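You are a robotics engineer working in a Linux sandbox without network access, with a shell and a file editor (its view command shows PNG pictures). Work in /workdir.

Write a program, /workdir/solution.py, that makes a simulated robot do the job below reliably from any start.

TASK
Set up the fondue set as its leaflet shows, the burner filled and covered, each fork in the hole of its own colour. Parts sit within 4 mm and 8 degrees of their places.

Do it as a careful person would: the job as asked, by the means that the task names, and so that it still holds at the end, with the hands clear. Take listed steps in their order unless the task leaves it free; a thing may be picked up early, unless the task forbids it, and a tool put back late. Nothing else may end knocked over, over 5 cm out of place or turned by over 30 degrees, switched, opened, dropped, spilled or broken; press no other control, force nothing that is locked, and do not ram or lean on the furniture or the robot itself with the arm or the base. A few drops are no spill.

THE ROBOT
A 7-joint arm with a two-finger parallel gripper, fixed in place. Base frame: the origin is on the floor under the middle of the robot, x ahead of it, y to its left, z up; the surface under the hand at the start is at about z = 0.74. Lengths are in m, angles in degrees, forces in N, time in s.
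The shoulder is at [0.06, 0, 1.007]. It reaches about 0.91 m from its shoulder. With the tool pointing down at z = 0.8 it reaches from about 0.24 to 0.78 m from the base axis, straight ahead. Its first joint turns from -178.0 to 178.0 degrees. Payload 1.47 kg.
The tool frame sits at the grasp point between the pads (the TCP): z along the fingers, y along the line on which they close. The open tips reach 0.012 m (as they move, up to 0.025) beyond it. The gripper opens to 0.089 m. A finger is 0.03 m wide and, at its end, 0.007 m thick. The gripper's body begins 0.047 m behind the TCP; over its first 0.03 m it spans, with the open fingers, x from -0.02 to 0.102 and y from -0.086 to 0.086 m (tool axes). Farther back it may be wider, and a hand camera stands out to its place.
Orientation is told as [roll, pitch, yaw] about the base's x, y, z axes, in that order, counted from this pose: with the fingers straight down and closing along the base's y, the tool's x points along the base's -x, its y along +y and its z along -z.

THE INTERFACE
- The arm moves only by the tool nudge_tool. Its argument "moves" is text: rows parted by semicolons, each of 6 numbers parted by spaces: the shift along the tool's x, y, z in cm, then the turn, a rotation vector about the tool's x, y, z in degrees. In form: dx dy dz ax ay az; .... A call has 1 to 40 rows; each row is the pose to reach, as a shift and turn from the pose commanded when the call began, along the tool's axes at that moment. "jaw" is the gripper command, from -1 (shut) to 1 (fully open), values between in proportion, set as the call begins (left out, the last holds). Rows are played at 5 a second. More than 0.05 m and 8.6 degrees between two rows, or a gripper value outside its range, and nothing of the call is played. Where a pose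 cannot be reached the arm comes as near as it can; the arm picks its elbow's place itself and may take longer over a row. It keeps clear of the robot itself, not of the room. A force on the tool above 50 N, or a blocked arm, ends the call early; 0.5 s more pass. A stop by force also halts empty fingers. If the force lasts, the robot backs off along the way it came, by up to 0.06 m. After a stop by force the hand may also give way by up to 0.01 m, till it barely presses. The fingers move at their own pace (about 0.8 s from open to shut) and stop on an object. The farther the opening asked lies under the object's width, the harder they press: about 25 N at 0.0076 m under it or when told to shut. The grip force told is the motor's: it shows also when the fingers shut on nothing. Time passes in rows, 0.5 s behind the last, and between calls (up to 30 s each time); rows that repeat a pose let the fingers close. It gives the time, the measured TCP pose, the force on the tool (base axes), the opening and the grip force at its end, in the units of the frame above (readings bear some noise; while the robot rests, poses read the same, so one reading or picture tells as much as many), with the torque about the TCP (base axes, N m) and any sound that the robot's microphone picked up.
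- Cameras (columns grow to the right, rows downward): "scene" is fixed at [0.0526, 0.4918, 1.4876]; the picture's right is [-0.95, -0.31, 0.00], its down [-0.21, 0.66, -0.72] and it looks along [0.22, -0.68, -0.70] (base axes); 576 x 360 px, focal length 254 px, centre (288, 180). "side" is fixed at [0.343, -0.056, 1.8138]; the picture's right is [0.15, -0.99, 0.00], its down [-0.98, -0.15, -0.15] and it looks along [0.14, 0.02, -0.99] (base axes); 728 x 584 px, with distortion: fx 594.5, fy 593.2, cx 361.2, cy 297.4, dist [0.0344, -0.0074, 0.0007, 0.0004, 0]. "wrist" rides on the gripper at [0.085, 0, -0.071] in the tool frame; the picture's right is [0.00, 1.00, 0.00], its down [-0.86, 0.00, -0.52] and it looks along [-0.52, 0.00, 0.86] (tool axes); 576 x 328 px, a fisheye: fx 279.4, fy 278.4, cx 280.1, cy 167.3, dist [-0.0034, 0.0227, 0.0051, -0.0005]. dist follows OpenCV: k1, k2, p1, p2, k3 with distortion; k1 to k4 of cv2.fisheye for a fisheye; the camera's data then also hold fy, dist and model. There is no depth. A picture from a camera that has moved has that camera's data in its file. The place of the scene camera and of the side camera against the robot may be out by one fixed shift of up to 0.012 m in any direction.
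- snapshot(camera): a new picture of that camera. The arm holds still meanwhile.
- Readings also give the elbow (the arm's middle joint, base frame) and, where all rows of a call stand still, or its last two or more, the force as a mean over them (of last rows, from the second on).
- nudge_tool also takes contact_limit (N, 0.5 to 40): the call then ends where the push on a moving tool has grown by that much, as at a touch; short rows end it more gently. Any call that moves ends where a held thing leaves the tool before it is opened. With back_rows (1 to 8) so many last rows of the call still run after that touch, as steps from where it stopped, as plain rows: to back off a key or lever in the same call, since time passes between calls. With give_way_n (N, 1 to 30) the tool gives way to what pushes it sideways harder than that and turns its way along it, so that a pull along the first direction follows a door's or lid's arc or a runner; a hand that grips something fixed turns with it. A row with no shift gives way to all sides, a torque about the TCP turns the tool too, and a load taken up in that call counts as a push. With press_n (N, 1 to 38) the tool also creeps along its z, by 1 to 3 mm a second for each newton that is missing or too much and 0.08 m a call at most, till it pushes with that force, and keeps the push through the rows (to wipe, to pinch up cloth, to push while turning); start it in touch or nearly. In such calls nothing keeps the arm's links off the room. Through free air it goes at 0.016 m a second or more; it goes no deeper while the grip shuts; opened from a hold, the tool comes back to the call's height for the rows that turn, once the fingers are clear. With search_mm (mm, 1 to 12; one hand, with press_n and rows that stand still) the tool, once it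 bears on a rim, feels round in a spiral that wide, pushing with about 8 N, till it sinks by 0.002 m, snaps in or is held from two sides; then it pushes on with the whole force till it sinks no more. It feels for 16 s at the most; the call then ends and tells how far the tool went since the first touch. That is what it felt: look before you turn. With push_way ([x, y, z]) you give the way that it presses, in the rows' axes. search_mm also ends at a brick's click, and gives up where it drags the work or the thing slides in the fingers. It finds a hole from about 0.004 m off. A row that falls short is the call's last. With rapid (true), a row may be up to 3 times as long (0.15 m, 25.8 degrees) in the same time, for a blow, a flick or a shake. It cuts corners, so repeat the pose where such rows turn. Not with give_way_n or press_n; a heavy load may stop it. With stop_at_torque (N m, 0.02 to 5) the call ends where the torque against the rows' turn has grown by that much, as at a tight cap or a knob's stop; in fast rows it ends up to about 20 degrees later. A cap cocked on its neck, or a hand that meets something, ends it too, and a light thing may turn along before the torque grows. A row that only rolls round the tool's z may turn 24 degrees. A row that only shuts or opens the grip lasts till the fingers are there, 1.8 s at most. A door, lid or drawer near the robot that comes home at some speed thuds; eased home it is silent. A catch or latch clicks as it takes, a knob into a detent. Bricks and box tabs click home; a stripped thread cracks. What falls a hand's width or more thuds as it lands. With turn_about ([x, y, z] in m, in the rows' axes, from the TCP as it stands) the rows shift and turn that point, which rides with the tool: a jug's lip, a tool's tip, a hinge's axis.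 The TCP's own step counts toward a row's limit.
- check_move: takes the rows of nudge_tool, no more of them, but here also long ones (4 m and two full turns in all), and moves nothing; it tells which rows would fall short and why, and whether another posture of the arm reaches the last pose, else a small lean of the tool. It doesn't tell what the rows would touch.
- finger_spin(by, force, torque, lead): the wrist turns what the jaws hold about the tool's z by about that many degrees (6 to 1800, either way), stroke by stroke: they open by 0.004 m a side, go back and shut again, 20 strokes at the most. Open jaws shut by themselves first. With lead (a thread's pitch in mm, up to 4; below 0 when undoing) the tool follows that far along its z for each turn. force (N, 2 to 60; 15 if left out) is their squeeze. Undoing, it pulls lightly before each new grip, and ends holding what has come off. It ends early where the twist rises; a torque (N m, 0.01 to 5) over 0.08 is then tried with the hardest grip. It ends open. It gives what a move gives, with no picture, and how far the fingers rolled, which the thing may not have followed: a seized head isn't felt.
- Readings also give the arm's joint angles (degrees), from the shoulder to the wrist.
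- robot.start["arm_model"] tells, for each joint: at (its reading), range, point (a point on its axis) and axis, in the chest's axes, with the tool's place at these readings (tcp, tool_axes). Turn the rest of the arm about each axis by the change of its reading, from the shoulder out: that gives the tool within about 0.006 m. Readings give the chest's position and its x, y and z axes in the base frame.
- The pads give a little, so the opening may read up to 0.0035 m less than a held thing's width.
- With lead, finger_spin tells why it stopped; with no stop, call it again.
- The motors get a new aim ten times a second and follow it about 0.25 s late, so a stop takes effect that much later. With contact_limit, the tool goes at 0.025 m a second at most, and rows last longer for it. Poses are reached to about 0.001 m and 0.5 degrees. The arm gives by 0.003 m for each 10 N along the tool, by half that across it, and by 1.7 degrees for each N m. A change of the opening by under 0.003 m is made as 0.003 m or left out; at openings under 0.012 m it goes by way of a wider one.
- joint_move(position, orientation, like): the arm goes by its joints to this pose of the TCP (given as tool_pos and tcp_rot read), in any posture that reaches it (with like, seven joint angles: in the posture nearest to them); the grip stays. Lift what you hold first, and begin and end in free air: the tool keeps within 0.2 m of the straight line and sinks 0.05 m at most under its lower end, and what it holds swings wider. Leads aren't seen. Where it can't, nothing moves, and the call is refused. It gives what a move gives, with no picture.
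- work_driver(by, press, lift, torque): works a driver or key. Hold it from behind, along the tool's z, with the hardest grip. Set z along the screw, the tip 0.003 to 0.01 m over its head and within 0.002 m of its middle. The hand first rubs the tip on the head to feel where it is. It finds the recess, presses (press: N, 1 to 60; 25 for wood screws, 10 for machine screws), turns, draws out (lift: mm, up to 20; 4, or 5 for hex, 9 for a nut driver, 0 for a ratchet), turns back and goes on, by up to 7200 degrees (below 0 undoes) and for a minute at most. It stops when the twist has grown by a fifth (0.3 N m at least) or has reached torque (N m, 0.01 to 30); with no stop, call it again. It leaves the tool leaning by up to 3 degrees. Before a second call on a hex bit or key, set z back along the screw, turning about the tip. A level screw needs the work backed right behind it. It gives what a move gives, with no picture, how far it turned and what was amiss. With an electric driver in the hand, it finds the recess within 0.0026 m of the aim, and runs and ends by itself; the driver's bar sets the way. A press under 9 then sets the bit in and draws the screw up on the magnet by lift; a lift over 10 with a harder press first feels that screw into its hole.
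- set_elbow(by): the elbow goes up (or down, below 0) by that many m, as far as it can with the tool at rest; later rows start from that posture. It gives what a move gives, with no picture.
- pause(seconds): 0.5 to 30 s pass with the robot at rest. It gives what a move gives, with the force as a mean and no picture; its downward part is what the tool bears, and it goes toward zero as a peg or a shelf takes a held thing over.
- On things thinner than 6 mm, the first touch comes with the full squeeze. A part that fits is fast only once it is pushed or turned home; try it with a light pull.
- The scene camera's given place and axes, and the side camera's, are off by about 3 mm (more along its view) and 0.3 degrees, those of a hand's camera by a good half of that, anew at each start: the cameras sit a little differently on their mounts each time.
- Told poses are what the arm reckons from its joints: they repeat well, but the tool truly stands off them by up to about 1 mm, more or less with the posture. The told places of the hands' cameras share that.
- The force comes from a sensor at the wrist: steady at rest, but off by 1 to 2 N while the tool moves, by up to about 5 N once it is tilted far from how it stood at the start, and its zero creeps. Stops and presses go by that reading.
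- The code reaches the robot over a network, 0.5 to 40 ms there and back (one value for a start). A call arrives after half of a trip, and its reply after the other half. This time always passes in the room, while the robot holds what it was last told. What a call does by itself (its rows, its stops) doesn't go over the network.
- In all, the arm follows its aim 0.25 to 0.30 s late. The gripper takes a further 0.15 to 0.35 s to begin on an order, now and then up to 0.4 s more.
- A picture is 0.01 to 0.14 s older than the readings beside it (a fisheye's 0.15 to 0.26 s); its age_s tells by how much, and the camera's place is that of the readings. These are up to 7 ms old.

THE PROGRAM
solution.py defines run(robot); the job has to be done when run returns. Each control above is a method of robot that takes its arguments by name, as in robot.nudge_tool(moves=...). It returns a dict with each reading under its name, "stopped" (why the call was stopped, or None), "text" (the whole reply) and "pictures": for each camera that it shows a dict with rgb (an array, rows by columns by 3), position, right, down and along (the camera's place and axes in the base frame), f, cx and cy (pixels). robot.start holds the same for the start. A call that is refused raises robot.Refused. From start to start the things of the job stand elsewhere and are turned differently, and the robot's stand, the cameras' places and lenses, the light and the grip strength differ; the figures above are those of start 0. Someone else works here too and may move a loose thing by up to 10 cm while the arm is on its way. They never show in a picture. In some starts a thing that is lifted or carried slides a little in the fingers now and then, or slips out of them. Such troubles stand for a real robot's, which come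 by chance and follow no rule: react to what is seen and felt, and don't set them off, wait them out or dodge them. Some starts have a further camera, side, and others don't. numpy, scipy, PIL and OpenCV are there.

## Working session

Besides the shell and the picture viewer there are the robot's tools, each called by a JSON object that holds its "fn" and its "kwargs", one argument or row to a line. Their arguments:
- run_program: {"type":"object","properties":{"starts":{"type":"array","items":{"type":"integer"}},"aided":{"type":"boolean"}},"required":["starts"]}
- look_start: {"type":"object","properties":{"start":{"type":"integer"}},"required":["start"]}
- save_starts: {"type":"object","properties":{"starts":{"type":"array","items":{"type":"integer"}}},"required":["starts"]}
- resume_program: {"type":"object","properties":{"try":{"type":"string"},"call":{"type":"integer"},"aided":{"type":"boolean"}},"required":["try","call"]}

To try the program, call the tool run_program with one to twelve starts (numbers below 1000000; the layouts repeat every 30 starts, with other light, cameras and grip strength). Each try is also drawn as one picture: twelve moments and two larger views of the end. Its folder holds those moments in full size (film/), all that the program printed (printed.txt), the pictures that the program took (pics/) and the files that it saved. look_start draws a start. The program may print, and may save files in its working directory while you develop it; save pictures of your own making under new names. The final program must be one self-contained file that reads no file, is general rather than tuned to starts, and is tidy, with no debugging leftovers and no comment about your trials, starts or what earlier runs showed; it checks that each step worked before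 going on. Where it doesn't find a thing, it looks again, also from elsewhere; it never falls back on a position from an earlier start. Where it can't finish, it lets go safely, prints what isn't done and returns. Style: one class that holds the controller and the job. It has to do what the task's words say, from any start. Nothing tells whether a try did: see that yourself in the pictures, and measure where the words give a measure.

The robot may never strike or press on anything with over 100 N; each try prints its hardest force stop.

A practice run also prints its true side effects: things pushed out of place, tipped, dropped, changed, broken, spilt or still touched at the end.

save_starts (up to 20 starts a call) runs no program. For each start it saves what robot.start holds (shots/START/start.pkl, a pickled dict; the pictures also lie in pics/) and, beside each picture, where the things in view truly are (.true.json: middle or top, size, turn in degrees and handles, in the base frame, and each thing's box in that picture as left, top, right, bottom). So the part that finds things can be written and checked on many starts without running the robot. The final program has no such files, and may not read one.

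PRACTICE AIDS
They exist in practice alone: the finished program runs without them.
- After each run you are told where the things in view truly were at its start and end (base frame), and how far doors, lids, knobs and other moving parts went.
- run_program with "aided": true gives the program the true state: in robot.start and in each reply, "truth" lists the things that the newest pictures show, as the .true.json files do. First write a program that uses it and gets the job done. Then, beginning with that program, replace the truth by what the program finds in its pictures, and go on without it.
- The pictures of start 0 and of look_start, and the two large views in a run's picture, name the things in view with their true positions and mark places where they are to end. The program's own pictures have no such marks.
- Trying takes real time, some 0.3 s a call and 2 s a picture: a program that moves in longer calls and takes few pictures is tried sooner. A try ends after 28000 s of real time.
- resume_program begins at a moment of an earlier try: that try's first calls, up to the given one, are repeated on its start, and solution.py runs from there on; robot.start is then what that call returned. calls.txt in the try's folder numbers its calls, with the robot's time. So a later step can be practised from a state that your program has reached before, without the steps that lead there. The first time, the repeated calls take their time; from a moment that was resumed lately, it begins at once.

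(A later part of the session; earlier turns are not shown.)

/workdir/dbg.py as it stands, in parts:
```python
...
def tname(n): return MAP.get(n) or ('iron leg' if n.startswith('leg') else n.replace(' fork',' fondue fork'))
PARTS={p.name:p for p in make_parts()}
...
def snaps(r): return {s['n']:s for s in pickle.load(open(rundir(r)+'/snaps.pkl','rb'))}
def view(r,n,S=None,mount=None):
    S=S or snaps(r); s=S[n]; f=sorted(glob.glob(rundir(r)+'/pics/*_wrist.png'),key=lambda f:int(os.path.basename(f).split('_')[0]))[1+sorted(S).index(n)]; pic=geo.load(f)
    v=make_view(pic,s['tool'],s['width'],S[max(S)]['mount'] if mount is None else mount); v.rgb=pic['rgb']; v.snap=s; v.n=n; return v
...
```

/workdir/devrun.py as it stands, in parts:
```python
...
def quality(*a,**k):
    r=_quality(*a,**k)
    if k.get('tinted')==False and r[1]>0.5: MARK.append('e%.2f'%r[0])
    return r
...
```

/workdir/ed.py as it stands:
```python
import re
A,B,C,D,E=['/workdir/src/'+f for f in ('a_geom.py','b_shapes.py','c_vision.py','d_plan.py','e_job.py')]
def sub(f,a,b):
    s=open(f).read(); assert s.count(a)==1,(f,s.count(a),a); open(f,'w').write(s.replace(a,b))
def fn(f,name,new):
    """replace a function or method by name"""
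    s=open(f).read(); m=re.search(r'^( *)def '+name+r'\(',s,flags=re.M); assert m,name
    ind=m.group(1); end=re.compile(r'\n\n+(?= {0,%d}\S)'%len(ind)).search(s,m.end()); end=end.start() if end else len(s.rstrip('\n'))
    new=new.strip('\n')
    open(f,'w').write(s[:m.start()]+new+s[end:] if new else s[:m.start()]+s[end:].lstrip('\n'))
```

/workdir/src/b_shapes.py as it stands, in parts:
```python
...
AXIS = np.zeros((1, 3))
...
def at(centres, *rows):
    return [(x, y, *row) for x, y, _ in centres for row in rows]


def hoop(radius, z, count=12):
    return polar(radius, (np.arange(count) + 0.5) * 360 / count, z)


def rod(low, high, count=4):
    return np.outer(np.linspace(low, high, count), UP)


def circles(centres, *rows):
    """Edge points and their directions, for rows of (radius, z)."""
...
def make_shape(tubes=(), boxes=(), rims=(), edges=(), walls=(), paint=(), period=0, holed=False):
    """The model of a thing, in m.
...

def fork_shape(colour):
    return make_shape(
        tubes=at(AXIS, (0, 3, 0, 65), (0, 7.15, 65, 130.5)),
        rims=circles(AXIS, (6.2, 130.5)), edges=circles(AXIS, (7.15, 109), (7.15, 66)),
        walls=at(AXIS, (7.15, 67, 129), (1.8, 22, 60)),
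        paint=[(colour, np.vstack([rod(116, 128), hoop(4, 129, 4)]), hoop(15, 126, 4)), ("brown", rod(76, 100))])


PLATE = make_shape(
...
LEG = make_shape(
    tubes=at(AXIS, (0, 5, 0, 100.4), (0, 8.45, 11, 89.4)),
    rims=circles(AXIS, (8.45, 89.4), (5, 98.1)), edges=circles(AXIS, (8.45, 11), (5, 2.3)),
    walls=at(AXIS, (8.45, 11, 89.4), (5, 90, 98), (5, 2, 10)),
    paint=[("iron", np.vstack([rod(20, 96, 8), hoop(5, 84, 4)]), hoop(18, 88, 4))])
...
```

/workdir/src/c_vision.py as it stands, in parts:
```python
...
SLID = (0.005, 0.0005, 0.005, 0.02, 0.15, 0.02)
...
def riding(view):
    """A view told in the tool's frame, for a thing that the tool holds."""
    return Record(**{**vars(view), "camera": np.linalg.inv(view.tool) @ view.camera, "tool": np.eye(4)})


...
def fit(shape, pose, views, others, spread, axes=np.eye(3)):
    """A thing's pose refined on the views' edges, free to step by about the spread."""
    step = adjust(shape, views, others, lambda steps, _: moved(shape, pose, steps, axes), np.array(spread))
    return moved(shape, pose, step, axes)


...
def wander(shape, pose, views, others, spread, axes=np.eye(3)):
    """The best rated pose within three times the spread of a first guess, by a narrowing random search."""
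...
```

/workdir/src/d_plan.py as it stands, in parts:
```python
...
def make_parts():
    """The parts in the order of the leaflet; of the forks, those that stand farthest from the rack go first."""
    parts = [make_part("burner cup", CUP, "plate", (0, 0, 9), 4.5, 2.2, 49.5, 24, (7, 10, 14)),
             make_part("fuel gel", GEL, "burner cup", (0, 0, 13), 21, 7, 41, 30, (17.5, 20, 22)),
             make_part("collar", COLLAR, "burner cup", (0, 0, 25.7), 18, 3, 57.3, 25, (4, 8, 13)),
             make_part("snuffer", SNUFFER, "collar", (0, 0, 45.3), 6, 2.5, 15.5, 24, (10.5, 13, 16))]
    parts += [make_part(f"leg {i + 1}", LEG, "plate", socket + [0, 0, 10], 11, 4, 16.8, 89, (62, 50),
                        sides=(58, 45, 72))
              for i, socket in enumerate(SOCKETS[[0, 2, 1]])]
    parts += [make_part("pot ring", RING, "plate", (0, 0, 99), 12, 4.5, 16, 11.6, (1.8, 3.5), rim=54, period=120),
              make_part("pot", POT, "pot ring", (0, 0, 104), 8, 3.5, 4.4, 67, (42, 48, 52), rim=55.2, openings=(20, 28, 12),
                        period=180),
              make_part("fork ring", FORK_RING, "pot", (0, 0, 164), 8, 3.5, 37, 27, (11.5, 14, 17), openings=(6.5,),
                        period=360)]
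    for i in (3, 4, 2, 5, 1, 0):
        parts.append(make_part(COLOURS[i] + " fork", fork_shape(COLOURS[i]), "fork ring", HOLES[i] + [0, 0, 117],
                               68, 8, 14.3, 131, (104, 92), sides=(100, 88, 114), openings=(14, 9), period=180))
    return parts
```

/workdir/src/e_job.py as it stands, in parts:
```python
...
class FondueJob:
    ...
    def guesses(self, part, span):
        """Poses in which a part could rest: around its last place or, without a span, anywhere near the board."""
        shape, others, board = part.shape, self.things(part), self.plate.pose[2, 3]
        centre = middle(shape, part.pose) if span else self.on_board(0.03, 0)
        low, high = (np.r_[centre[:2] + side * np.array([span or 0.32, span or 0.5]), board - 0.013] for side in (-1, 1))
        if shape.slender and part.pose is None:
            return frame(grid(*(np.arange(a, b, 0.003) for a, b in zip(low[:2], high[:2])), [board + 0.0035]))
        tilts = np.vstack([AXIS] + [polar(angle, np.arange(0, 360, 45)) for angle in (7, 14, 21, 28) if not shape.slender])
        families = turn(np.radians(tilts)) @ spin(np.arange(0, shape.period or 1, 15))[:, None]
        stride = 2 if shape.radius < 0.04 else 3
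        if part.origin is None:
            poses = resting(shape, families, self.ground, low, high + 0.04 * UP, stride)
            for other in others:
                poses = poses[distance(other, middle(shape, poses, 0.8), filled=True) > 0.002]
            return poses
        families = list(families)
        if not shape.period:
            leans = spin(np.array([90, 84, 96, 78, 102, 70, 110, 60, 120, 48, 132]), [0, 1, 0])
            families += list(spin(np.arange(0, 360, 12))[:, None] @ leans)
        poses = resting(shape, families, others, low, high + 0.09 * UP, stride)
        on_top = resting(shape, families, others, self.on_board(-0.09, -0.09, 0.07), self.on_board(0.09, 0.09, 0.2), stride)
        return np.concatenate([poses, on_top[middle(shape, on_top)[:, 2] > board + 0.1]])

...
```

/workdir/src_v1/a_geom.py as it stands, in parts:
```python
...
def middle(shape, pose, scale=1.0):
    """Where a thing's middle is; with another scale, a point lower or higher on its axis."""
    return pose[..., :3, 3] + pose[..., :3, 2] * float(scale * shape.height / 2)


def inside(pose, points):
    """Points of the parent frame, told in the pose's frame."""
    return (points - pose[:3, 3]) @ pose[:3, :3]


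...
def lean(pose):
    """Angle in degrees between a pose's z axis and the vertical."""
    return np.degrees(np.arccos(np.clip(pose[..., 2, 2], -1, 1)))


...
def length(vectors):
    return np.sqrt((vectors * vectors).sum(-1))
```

View /workdir/v/m.png

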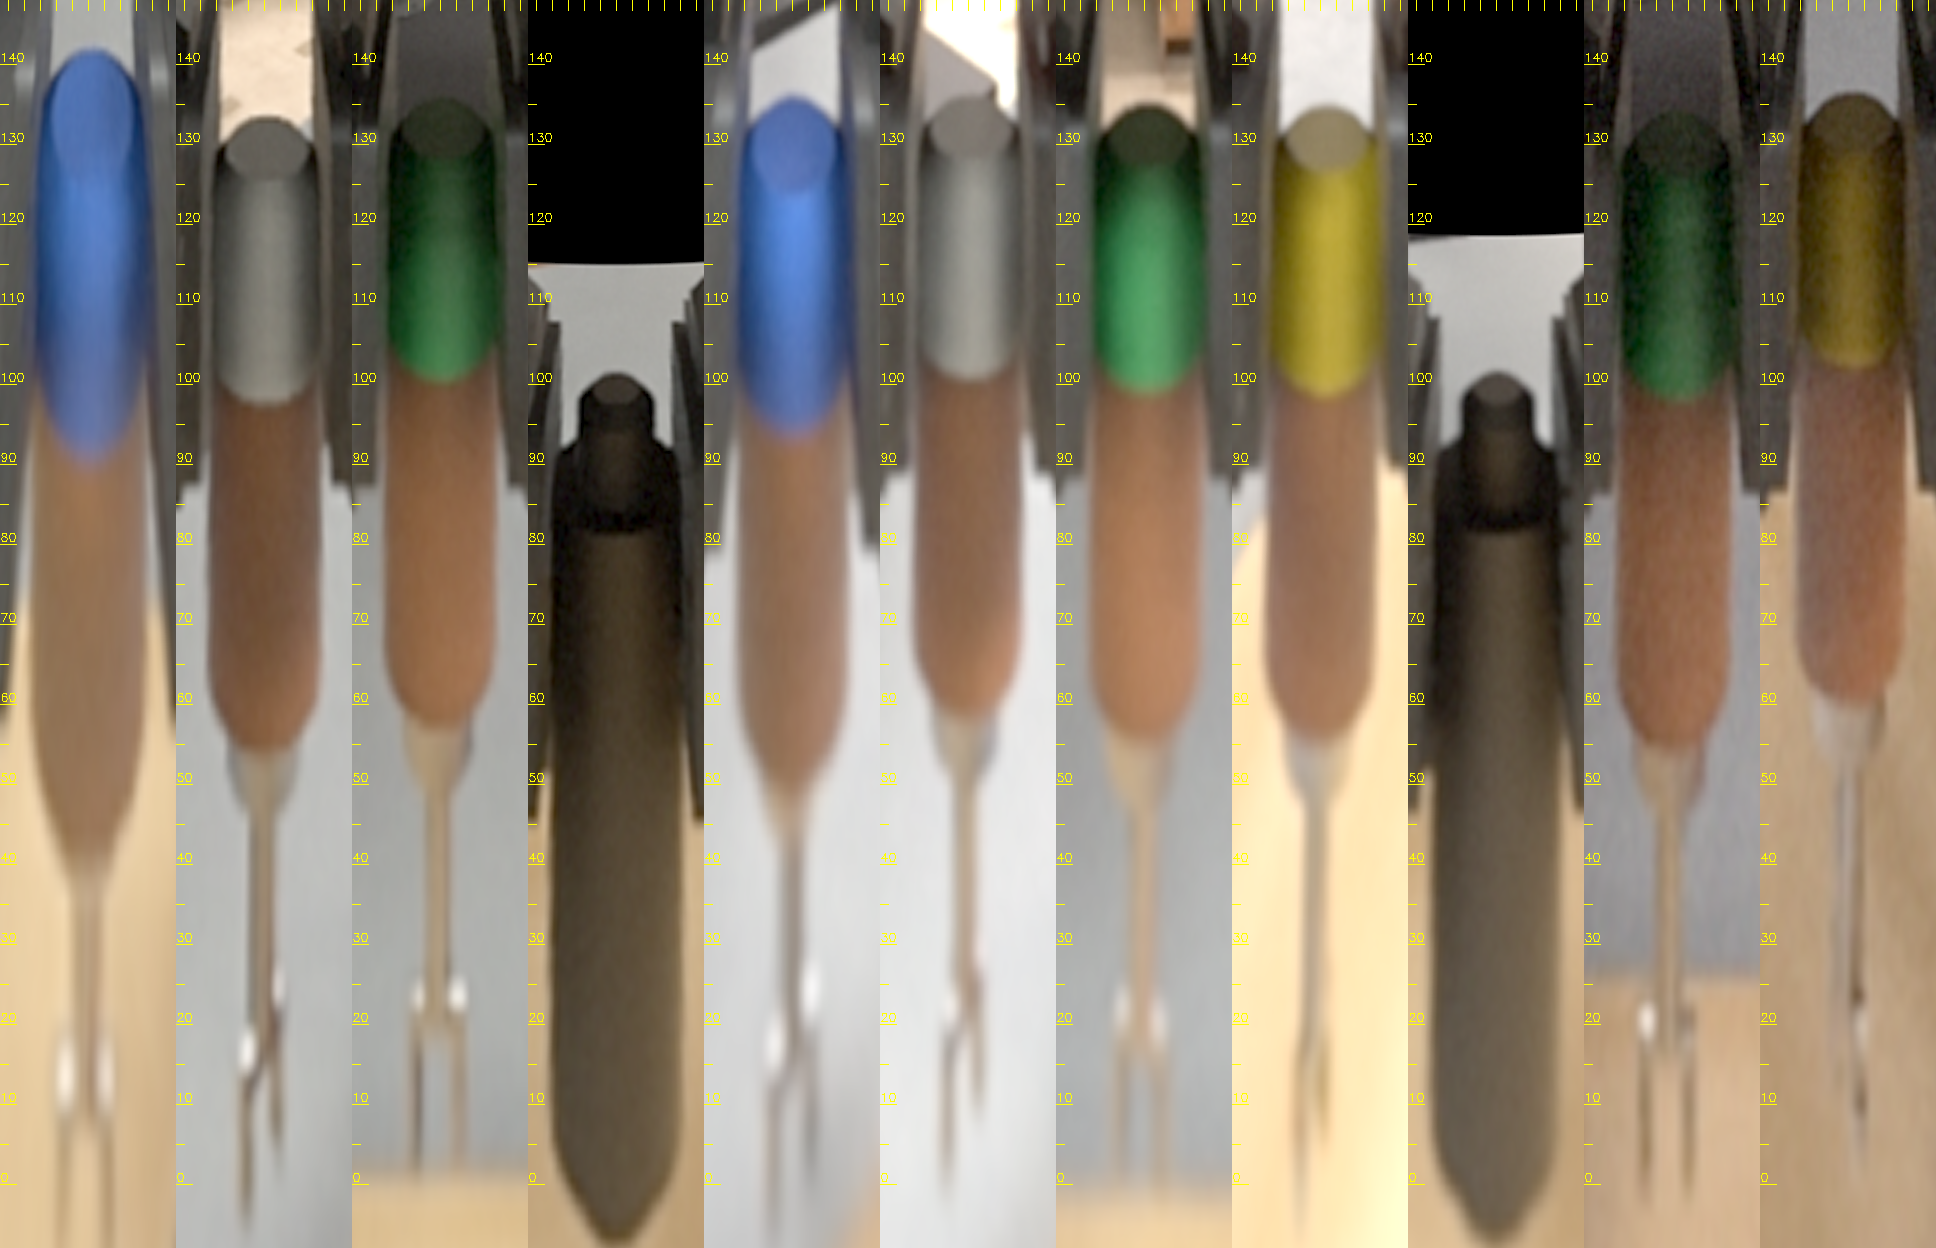

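```bash
cd /workdir; export OMP_NUM_THREADS=1; cat > e1.py <<'E'
from ed import *
fn(B,'fork_shape','''
def fork_shape(colour):
    return make_shape(
        tubes=at(AXIS, (0, 1.5, 0, 56), (0, 4.3, 56, 68.3), (0, 7, 68.3, 128.5), (0, 5.3, 128.5, 130.8)),
        rims=circles(AXIS, (5.3, 130.8)), edges=circles(AXIS, (7, 107.5), (7, 68.3)),
        walls=at(AXIS, (7, 69, 128), (1.5, 24, 52)),
        paint=[(colour, np.vstack([rod(112, 128), hoop(3.5, 129, 4)]), hoop(15, 126, 4)), ("brown", rod(71, 92))])
''')
sub(B,'''    tubes=at(AXIS, (0, 5, 0, 100.4), (0, 8.45, 11, 89.4)),
    rims=circles(AXIS, (8.45, 89.4), (5, 98.1)), edges=circles(AXIS, (8.45, 11), (5, 2.3)),
    walls=at(AXIS, (8.45, 11, 89.4), (5, 90, 98), (5, 2, 10)),''','''    tubes=at(AXIS, (0, 2.8, 0, 100.4), (0, 4.7, 2.8, 97.6), (0, 8.35, 10.3, 90.1)),
    rims=circles(AXIS, (8.35, 90.1), (2.8, 100.4)), edges=circles(AXIS, (8.35, 10.3), (2.8, 0)),
    walls=at(AXIS, (8.35, 10.3, 90.1), (4.7, 91, 97.6), (4.7, 2.8, 9.4)),''')
sub(E,"[board + 0.0035]))","[board + 0.003]))")
E
python e1.py; cat > t_g.py <<'E'
from dbg import *
def dataset():
    f='v/grip.pkl'
    if os.path.exists(f): return pickle.load(open(f,'rb'))
    out=[]
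    for r in sorted(os.listdir('runs')):
        if r[:3]<'020' or not os.path.exists(f'runs/{r}/snaps.pkl'): continue
        S=snaps(r); N=sorted(S); seen=set()
        for a,b,c in zip(N,N[1:],N[2:]):
            s=S[b]; h=s['held']
            if h and not S[a]['held'] and S[c]['held']==h and PARTS[h].shape.slender and c-b<6:
                t=min([t for t in s['truth'] if t['name']==tname(h)],key=lambda t:length(middle(PARTS[h].shape,s['parts'][h][0])-t['centre']))
                out.append((r,b,c,h,s['in_hand'],inside(s['tool'],np.array(t['centre'])),t['tilt']))
    pickle.dump(out,open(f,'wb')); return out
def load():
    SS={}
    for r,b,c,h,nom,tc,tilt in dataset():
        S=SS.setdefault(r,snaps(r)); yield r,b,h,PARTS[h].shape,nom,tc,tilt,[riding(view(r,n,S)) for n in (b,c)]
if __name__=='__main__':
  for r,b,h,sh,nom,tc,tilt,V in load():
    ref=fit(sh,nom,V[1:],[],(.0015,.0005,.001,.006,.01,.01)); ref=fit(sh,ref,V[1:],[],(.0015,.0005,.001,.006,.01,.01))
    o=[]
    for VV in (V[:1],V[1:],V):
        far=fit(sh,wander(sh,nom,VV,[],SLID),VV,[],SLID)
        o.append('%s %.0f %.2f/%.2f'%(((far[:3,3]-ref[:3,3])*1000).round(1)[::2],lean(np.linalg.inv(ref)@far),quality(sh,far,VV,[],False)[0],quality(sh,ref,VV,[],False)[0]))
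    print(r[4:],b,h[:5],'ref-nom',((middle(sh,ref)-middle(sh,nom))*1000).round(1)[::2],'ref-true',((middle(sh,ref)-tc)*1000).round(1)[::2],tilt,'|',' | '.join(o))
E
rm -f v/grip.pkl; python t_g.py
```

```text
start13 146 leg 1 ref-nom [2.5 0.7] ref-true [-0.2  0.4] 1 | [ 1.9 -2.3] 1 0.65/0.58 | [-8.3 12.7] 12 0.57/0.66 | [-8.  11.7] 13 0.50/0.63
start13 225 leg 2 ref-nom [0.  0.7] ref-true [0.5 0.4] 1 | [-5.6  6.6] 15 0.28/0.56 | [ 9.6 -7.9] 25 0.48/0.64 | [ 2.6 -1.6] 7 0.44/0.61
start13 256 leg 3 ref-nom [-0.9  1.3] ref-true [-0.3 -0.1] 1 | [-12.3   4.9] 17 0.48/0.55 | [-9.2 13.2] 13 0.57/0.58 | [-12.1   9.3] 16 0.48/0.58
start13 360 blue  ref-nom [-1.9 -0.6] ref-true [0.3 0.9] 0 | [0.8 1.8] 1 0.66/0.64 | [-9.1 10.4] 2 0.59/0.69 | [-1.9  7.5] 2 0.63/0.68
start13 391 white ref-nom [-2.3 -0.6] ref-true [0.5 0.2] 1 | [10.1 -4.4] 7 0.38/0.78 | [  7.9 -14.1] 2 0.41/0.80 | [  7.  -10.1] 4 0.35/0.81
start13 422 green ref-nom [ 1.3 -0. ] ref-true [0.2 0.4] 1 | [-11.5   5.3] 7 0.50/0.56 | [-11.4   3.4] 8 0.57/0.64 | [-11.2   4.3] 7 0.54/0.61
start13 453 purpl ref-nom [-0.8  0. ] ref-true [0.5 1.2] 0 | [0.7 2. ] 1 0.71/0.64 | [0.6 2.2] 1 0.73/0.72 | [0.6 2.1] 1 0.72/0.70
start13 484 yello ref-nom [-1.5 -0.5] ref-true [0.4 0.1] 0 | [-16.9  10.1] 9 0.47/0.52 | [-14.    5.1] 9 0.60/0.63 | [-15.7   7.2] 9 0.51/0.59
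start13 645 yello ref-nom [-0.9 -1.7] ref-true [ 0.2 -0.8] 0 | [-7.1 13.3] 4 0.46/0.66 | [-0.9  2.2] 2 0.62/0.66 | [-5.6  9.4] 7 0.44/0.67
start2 144 leg 1 ref-nom [-0.8  1.1] ref-true [-1.2 -0.1] 1 | [-0.9 -0.6] 13 0.43/0.48 | [-9.7 13.3] 17 0.49/0.68 | [ 0.8 -0.4] 0 0.62/0.59
start2 175 leg 2 ref-nom [0.1 1.5] ref-true [-2.6  1.1] 1 | [-1.3  3.3] 2 0.54/0.46 | [-9.5 16.1] 10 0.60/0.63 | [-10.   16.7] 11 0.53/0.56
start2 206 leg 3 ref-nom [-0.2  1.3] ref-true [-1.2  1.1] 0 | [-14.3  13.3] 15 0.43/0.53 | [-0.1  0.4] 0 0.70/0.70 | [-0.2  1.2] 1 0.64/0.63
start2 353 blue  ref-nom [0.6 0.5] ref-true [-1.  1.] 0 | [0.4 1.3] 1 0.73/0.64 | [0.5 1.2] 1 0.75/0.76 | [0.6 1.6] 1 0.73/0.72
start2 384 white ref-nom [-1.  -0.3] ref-true [-1.1  0.6] 0 | [10.7 -5.7] 6 0.53/0.72 | [  5.7 -16.8] 2 0.38/0.74 | [ 16.9 -13.9] 13 0.44/0.75
start2 418 green ref-nom [ 0.6 -0.3] ref-true [-1.7  1.2] 0 | [-10.6  10.8] 4 0.48/0.51 | [-15.5   6.3] 10 0.53/0.66 | [-10.3   8.3] 5 0.52/0.60
start2 449 purpl ref-nom [1.2 0.3] ref-true [-1.4  0.7] 1 | [0.9 6.1] 3 0.72/0.67 | [0.8 3. ] 2 0.70/0.70 | [0.8 3.4] 2 0.73/0.70
start2 480 yello ref-nom [0.4 0. ] ref-true [-1.9  0.1] 0 | [-10.    6.3] 6 0.58/0.72 | [-10.5   7.7] 5 0.58/0.77 | [-10.4   4.6] 7 0.59/0.76
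start2 511 red f ref-nom [1.3 0. ] ref-true [-2.   1.2] 1 | [ 0.4 -0.7] 0 0.62/0.57 | [0.7 1.6] 1 0.69/0.70 | [0.9 0.3] 1 0.65/0.65
start22 162 leg 1 ref-nom [-0.2  0.7] ref-true [ 1.7 -0.9] 0 | [-3.1 -1.5] 3 0.62/0.41 | [-0.6  2.1] 1 0.68/0.70 | [ 0.8 -1.2] 1 0.61/0.57
start22 193 leg 2 ref-nom [0.6 0.9] ref-true [ 0.6 -0. ] 0 | [-11.3  13.7] 17 0.45/0.62 | [10.2 -7.5] 27 0.39/0.71 | [ 7.6 -8.6] 16 0.37/0.68
start22 224 leg 3 ref-nom [-0.4  0.1] ref-true [ 1.  -0.6] 0 | [-7.3 11.1] 10 0.58/0.63 | [-8.  11.5] 12 0.57/0.69 | [-8.  12.3] 11 0.56/0.67
start22 337 blue  ref-nom [ 0.8 -0.7] ref-true [-0.3  0. ] 2 | [-8.4  9.4] 2 0.55/0.56 | [-8.7 10.9] 2 0.55/0.65 | [-7.7  7.9] 2 0.55/0.61
start22 368 white ref-nom [1.  0.7] ref-true [ 1.7 -0.8] 0 | [11.6 -2.7] 9 0.57/0.73 | [  8.2 -14.7] 3 0.33/0.78 | [11.8 -2.6] 9 0.58/0.77
start22 399 green ref-nom [-0.  -0.6] ref-true [ 1.  -0.6] 0 | [-11.1   6.5] 6 0.49/0.55 | [-10.    5.5] 6 0.62/0.77 | [-10.3   6. ] 5 0.57/0.67
```

```bash
cd /workdir; wc -l src/*.py; cat src/0_head.py src/a_geom.py src/b_shapes.py
```

```text
    7 src/0_head.py
   76 src/a_geom.py
  204 src/b_shapes.py
  296 src/c_vision.py
  171 src/d_plan.py
  494 src/e_job.py
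 1248 total
"""Sets up the fondue set as its leaflet shows, by sight with the wrist camera."""
from types import SimpleNamespace as Record

import cv2
import numpy as np
from scipy.ndimage import minimum_filter1d
from scipy.spatial.transform import Rotation

# ---------------------------------------------------------------- geometry

UP = np.array([0.0, 0.0, 1.0])
DOWN = np.diag([-1.0, 1.0, -1.0])


def turn(vector):
    """Rotation matrix of a rotation vector in radians, or of a stack of them."""
    return Rotation.from_rotvec(vector).as_matrix()


def turn_vector(rotation):
    return Rotation.from_matrix(rotation).as_rotvec()


def spin(degrees, axis=UP):
    return turn(np.radians(degrees)[..., None] * np.array(axis))


def frame(position=(0, 0, 0), rotation=np.eye(3)):
    """A 4 x 4 pose, or a stack of them."""
    pose = np.zeros(np.broadcast_shapes(np.shape(position)[:-1], np.shape(rotation)[:-2]) + (4, 4))
    pose[..., :3, :3], pose[..., :3, 3], pose[..., 3, 3] = rotation, position, 1
    return pose


def raised(pose, height):
    return frame(np.multiply.outer(height, UP)) @ pose


def stepped(pose, step, pivot):
    """A pose shifted by step[:3] and turned by step[3:] about a pivot, all in its parent frame."""
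    return frame(pivot + step[..., :3], turn(step[..., 3:])) @ frame(-pivot) @ pose


def carry(pose, points):
    """Points of a pose's frame, told in its parent frame."""
    return points @ np.swapaxes(pose[..., :3, :3], -1, -2) + pose[..., None, :3, 3]


def middle(shape, pose, scale=1.0):
    """Where a thing's middle is; with another scale, a point lower or higher on its axis."""
    return pose[..., :3, 3] + pose[..., :3, 2] * float(scale * shape.height / 2)


def inside(pose, points):
    """Points of the parent frame, told in the pose's frame."""
    return (points - pose[:3, 3]) @ pose[:3, :3]


def heading(pose):
    """The turn of a pose about the vertical, in degrees, apart from its lean."""
    return np.degrees(np.arctan2(pose[..., 1, 0] - pose[..., 0, 1], pose[..., 0, 0] + pose[..., 1, 1]))


def lean(pose):
    """Angle in degrees between a pose's z axis and the vertical."""
    return np.degrees(np.arccos(np.clip(pose[..., 2, 2], -1, 1)))


def wrap(degrees, period=360):
    return (degrees + period / 2) % period - period / 2


def polar(radius, degrees, z=0.0):
    a = np.radians(degrees)
    return np.stack(np.broadcast_arrays(radius * np.cos(a), radius * np.sin(a), z), -1)


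def grid(*axes):
    return np.stack(np.meshgrid(*axes, indexing="ij"), -1).reshape(-1, len(axes))


def length(vectors):
    return np.sqrt((vectors * vectors).sum(-1))


# ---------------------------------------------------------------- the things

# Ranges of log(red / green), log(blue / green) and log(brightness against the board's wood).
TINTS = {
    "iron": ((0.03, 0.22), (-0.28, -0.02), (-3.0, -0.55)),
    "black": ((-0.04, 0.14), (-0.15, 0.04), (-3.0, -0.8)),
    "steel": ((-0.05, 0.08), (-0.10, 0.05), (-0.9, 1.0)),
    "white": ((-0.03, 0.09), (-0.14, 0.01), (-0.45, 1.0)),
    "cream": ((0.03, 0.11), (-0.25, -0.11), (-0.8, 0.6)),
    "brass": ((0.05, 0.40), (-1.50, -0.62), (-1.2, 1.0)),
    "brown": ((0.36, 0.68), (-0.70, -0.35), (-1.6, -0.35)),
    "gel": ((-0.90, -0.20), (0.15, 0.50), (-1.6, 0.7)),
    "red": ((0.60, 2.00), (-0.60, 0.05), (-1.6, 0.7)),
    "yellow": ((0.05, 0.32), (-2.20, -0.70), (-1.0, 0.7)),
    "green": ((-1.50, -0.30), (-1.10, -0.25), (-1.6, 0.7)),
    "blue": ((-0.70, -0.08), (0.28, 1.00), (-1.6, 0.7)),
    "purple": ((0.18, 0.90), (0.28, 1.10), (-1.6, 0.7)),
}
SHINY = ("steel", "brass", "white")
CELL = 0.002
COLOURS = ["red", "yellow", "green", "blue", "white", "purple"]

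# Sizes of the things are in mm, from the middle of a thing's foot.
AXIS = np.zeros((1, 3))
SOCKETS = polar(70.1, np.arange(3) * 120)
HOLES = polar(39.2, np.arange(6) * 60 - 90)


def at(centres, *rows):
    return [(x, y, *row) for x, y, _ in centres for row in rows]


def hoop(radius, z, count=12):
    return polar(radius, (np.arange(count) + 0.5) * 360 / count, z)


def rod(low, high, count=4):
    return np.outer(np.linspace(low, high, count), UP)


def circles(centres, *rows):
    """Edge points and their directions, for rows of (radius, z)."""
    edges = []
    for x, y, radius, z in at(centres, *rows):
        angles = np.linspace(0, 360, int(np.clip(3 * radius, 20, 100)), endpoint=False)
        edges += list(np.hstack([polar(radius, angles, z) + [x, y, 0], polar(1, angles + 90)]))
    return edges


def lines(*corners, count=10):
    """Edge points and their directions along a chain of corners."""
    corners = np.array(corners, float)
    return [np.r_[a + t * (b - a), (b - a) / length(b - a)]
            for a, b in zip(corners, corners[1:]) for t in np.linspace(0.12, 0.88, count)]


def make_shape(tubes=(), boxes=(), rims=(), edges=(), walls=(), paint=(), period=0, holed=False):
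    """The model of a thing, in m.

    Its solid is made of tubes (x, y, inner, outer, low, high) and boxes (two corners). Its outline is
    made of rims (edges seen from anywhere above), further edges and round walls (x, y, radius, low,
    high). Paint lists (tint, points that show it, points beside the thing that don't). Period is the
    turn after which it looks the same, 0 for a round thing. Slender things may stand in a holed one.
    """
    outline = np.reshape([*rims, *edges], (-1, 6)) / [1000, 1000, 1000, 1, 1, 1]
    spots = [(point, tint, own) for tint, *sets in paint
             for points, own in zip(sets, (1, 0)) for point in points]
    shape = Record(tubes=np.reshape(tubes, (-1, 6)) / 1000, boxes=np.reshape(boxes, (-1, 2, 3)) / 1000,
                   walls=np.reshape(walls, (-1, 5)) / 1000, edges=outline, period=period, holed=holed,
                   rims=outline[:len(rims):len(rims) // 30 + 1],
                   spots=np.reshape([s[0] for s in spots], (-1, 3)) / 1000,
                   tints=np.float32([TINTS[s[1]] for s in spots]), own=np.float32([s[2] for s in spots]),
                   shiny=np.float32([s[1] in SHINY for s in spots]))
    shape.skin = skin(shape)
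    shape.height = shape.skin[:, 2].max()
    shape.slender = bool(shape.height > 8 * length(shape.skin[:, :2]).max())
    shape.balance = UP * np.average(shape.skin[:, 2], weights=length(shape.skin[:, :2]) ** 2)
    shape.radius = length(shape.skin - UP * shape.height / 2).max()
    return shape


def skin(shape):
    """Points spread over a shape's outer faces."""
    points = [grid(*box.T) for box in shape.boxes]
    for x, y, _, outer, low, high in shape.tubes:
        count = int(np.clip(outer * 700, 8, 36))
        points += [hoop(outer, z, count) + [x, y, 0] for z in np.linspace(low, high, int((high - low) / 0.014) + 2)]
    return np.vstack(points)


def distance(thing, points, filled=False):
    """How far points lie outside a thing's solid; filled counts its hollows as solid."""
    local = inside(thing.pose.astype(points.dtype), points)
    nearest = np.full(points.shape[:-1], np.inf, points.dtype)
    for x, y, inner, outer, low, high in thing.shape.tubes.tolist():
        r, z = np.sqrt((local[..., 0] - x) ** 2 + (local[..., 1] - y) ** 2), local[..., 2]
        across = np.maximum(r - outer, inner - r) if inner and not filled else r - outer
        along = np.maximum(z - high, low - z)
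        nearest = np.minimum(nearest, np.where((across > 0) & (along > 0), np.sqrt(across ** 2 + along ** 2),
                                               np.maximum(across, along)))
    for low, high in thing.shape.boxes.astype(points.dtype):
        out = np.maximum(low - local, local - high)
        nearest = np.minimum(nearest, length(np.maximum(out, 0)) + np.minimum(out.max(-1), 0))
    return nearest


def relief(things, low, high):
    """The highest solid point of these things within a box, for each cell of its floor."""
    heights = np.full(np.int32((high - low)[:2] / CELL) + 1, low[2], np.float32)
    for thing in things:
        corners = carry(thing.pose, thing.shape.skin)
        first, last = np.maximum(corners.min(0), low), np.minimum(corners.max(0), high)
        points = np.float32(grid(*(np.arange(b, a, -0.002) for a, b in zip(first, last))))
        points = points[distance(thing, points) < 0.0005]
        np.maximum.at(heights, tuple(np.int32((points - low)[:, :2] / CELL - 1e-3).T), points[:, 2])
    return heights


def resting(shape, families, things, low, high, stride):
    """Poses of a thing at rest on others within a box: at every stride-th cell, the lowest of each family of rotations."""
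    border = int(1.4 * shape.radius / CELL) + 2
    heights = relief(things, low - [border * CELL, border * CELL, 0], high + [border * CELL, border * CELL, 0])
    rows, columns = (np.arange(border, size - border, stride) for size in heights.shape)
    spots, poses = low[:2] + (grid(rows, columns) - border + 0.5) * CELL, []
    for family in families:
        levels, floors = [], []
        for points in (shape.skin - shape.balance) @ family.transpose(0, 2, 1):
            under = np.array([heights[border + i::stride, border + j::stride][:len(rows), :len(columns)]
                              for i, j in np.int32(np.round(points[:, :2] / CELL))]).reshape(len(points), -1)
            levels.append((under - np.float32(points[:, 2:])).max(0))
            floors.append(under.max(0))
        best = np.argmin(levels, 0), np.arange(len(spots))
        lying = frame(np.c_[spots, np.array(levels)[best]], family[best[0]]) @ frame(-shape.balance)
        poses.append(np.float32(lying[np.array(floors)[best] < high[2] - 1e-4]))
    return np.concatenate(poses)


def fork_shape(colour):
    return make_shape(
        tubes=at(AXIS, (0, 1.5, 0, 56), (0, 4.3, 56, 68.3), (0, 7, 68.3, 128.5), (0, 5.3, 128.5, 130.8)),
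        rims=circles(AXIS, (5.3, 130.8)), edges=circles(AXIS, (7, 107.5), (7, 68.3)),
        walls=at(AXIS, (7, 69, 128), (1.5, 24, 52)),
        paint=[(colour, np.vstack([rod(112, 128), hoop(3.5, 129, 4)]), hoop(15, 126, 4)), ("brown", rod(71, 92))])


PLATE = make_shape(
    tubes=at(AXIS, (0, 91, 0, 9.3), (26.2, 29.5, 9.3, 13.5)) + at(SOCKETS, (5.5, 11, 9.3, 21)),
    rims=circles(AXIS, (91, 9.3)) + circles(SOCKETS, (5.5, 21), (11, 21)),
    edges=circles(AXIS, (91, 0)) + circles(SOCKETS, (11, 9.3)),
    paint=[("iron", np.vstack([hoop(45, 9, 6), hoop(83, 9)]), hoop(100, 0))], period=120)
CUP = make_shape(
    tubes=at(AXIS, (22.5, 25, 0, 24.4), (0, 23, 0, 3.7)),
    rims=circles(AXIS, (24.4, 24.4), (22.5, 24.4)), edges=circles(AXIS, (22.5, 3.7), (25, 0)),
    walls=at(AXIS, (25, 1, 23.5)),
    paint=[("steel", np.vstack([hoop(9, 12, 6), hoop(17, 15, 6)]), hoop(36, 12, 6))])
GEL = make_shape(
    tubes=at(AXIS, (0, 20.5, 0, 30.3)),
    rims=circles(AXIS, (19.3, 30.5)), edges=circles(AXIS, (20.5, 25), (20.5, 4.9)), walls=at(AXIS, (20.5, 2, 29)),
    paint=[("gel", np.vstack([hoop(7, 30, 4), hoop(15, 30, 8)]), hoop(28, 30, 6))])
COLLAR = make_shape(
    tubes=at(AXIS, (26, 28.5, 0, 25.3), (16.4, 28.5, 21, 25.3)),
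    rims=circles(AXIS, (27.3, 25.5), (16.9, 25.5)), edges=circles(AXIS, (28.5, 0), (16.2, 22)),
    walls=at(AXIS, (28.5, 1, 24)),
    paint=[("brass", np.vstack([hoop(20, 24, 8), hoop(25, 22, 8)]), hoop(40, 12, 6))])
SNUFFER = make_shape(
    tubes=at(AXIS, (0, 15, 0, 4), (0, 22.1, 4, 7.5), (0, 7.6, 7.5, 24)),
    rims=circles(AXIS, (22.1, 7.5), (6.6, 24)), edges=circles(AXIS, (7.4, 8)), walls=at(AXIS, (7.6, 9, 22)),
    paint=[("black", np.vstack([rod(12, 22), hoop(4, 18, 4)])), ("steel", hoop(17.5, 7.5, 10))])
LEG = make_shape(
    tubes=at(AXIS, (0, 2.8, 0, 100.4), (0, 4.7, 2.8, 97.6), (0, 8.35, 10.3, 90.1)),
    rims=circles(AXIS, (8.35, 90.1), (2.8, 100.4)), edges=circles(AXIS, (8.35, 10.3), (2.8, 0)),
    walls=at(AXIS, (8.35, 10.3, 90.1), (4.7, 91, 97.6), (4.7, 2.8, 9.4)),
    paint=[("iron", np.vstack([rod(20, 96, 8), hoop(5, 84, 4)]), hoop(18, 88, 4))])
RING = make_shape(
    tubes=at(AXIS, (46.2, 61.5, 0, 11.6)) + at(SOCKETS, (6.7, 11.25, 0, 11.9)),
    rims=circles(AXIS, (47, 11.6), (61.3, 11.6)) + circles(SOCKETS, (6.7, 11.9), (11.25, 11.9)),
    edges=circles(AXIS, (47, 0), (61.3, 0)) + circles(SOCKETS, (11.25, 0)),
    paint=[("iron", np.vstack([hoop(54, 8), *(hoop(9, 9, 3) + socket for socket in SOCKETS)]),
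            np.vstack([hoop(34, 6, 6), hoop(74, 6, 6)]))], period=120)
POT = make_shape(
    tubes=at(AXIS, (0, 45, 0, 7.5), (0, 57, 7.5, 10.5), (53.3, 57.5, 7.5, 67.5)),
    boxes=[((-15, 56, 50), (15, 75, 55)), ((-15, -75, 50), (15, -56, 55))],
    rims=circles(AXIS, (56.3, 67.5)) + [edge for s in (1, -1) for edge in lines(
        (-14.8, 58 * s, 55), (-14.8, 75 * s, 55), (14.8, 75 * s, 55), (14.8, 58 * s, 55))],
    edges=circles(AXIS, (56.6, 7.9), (53.5, 10.3)), walls=at(AXIS, (57.5, 10, 64)),
    paint=[("cream", np.vstack([hoop(25, 66, 4), hoop(48, 66)]), hoop(66, 66, 6)),
           ("red", grid([-11, 11], [-70, -64, 64, 70], [54]), grid([-20, 20], [-69, 69], [54]))], period=180)
FORK_RING = make_shape(
    tubes=at(AXIS, (48, 52, 0, 7), (15.8, 60, 7, 9.3), (15.8, 18.8, 9.3, 27)) + at(HOLES, (5.2, 8.8, 9.3, 20.6)),
    rims=circles(AXIS, (60.1, 9.3), (15.8, 27), (19.2, 27)) + circles(HOLES, (8.8, 20.6)),
    edges=circles(AXIS, (15.8, 7.4)) + circles(HOLES, (5.2, 20.6)),
    paint=[(colour, hoop(7, 19.5, 3) + hole) for colour, hole in zip(COLOURS, HOLES)] + [("steel", hoop(54, 9, 6))],
    period=360)
LEAFLET = make_shape(
    boxes=[((0, -210, 0), (40, 210, 300))],
    rims=lines((0, 210, 200), (0, 210, 0), (0, -210, 0), (0, -210, 200), count=20),
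    paint=[("white", grid([0], np.linspace(-203, 203, 8), [7]), grid([0], np.linspace(-150, 150, 4), [-14])),
           ("white", grid([0], [-203, 203], [50, 100, 150]), grid([0], [-222, 222], [30, 80]))], period=360)
BOARD = make_shape(boxes=[((-105, -360, -12), (215, 360, 0))])
RACK = make_shape(boxes=[((-45, -70, -4), (45, 70, 64))], holed=True)
HOLDER = make_shape(boxes=[((-17, -72, -3), (17, 72, 12))], holed=True)
TABLE = make_shape(boxes=[((-2000, -2000, -300), (2000, 2000, 0))])
```

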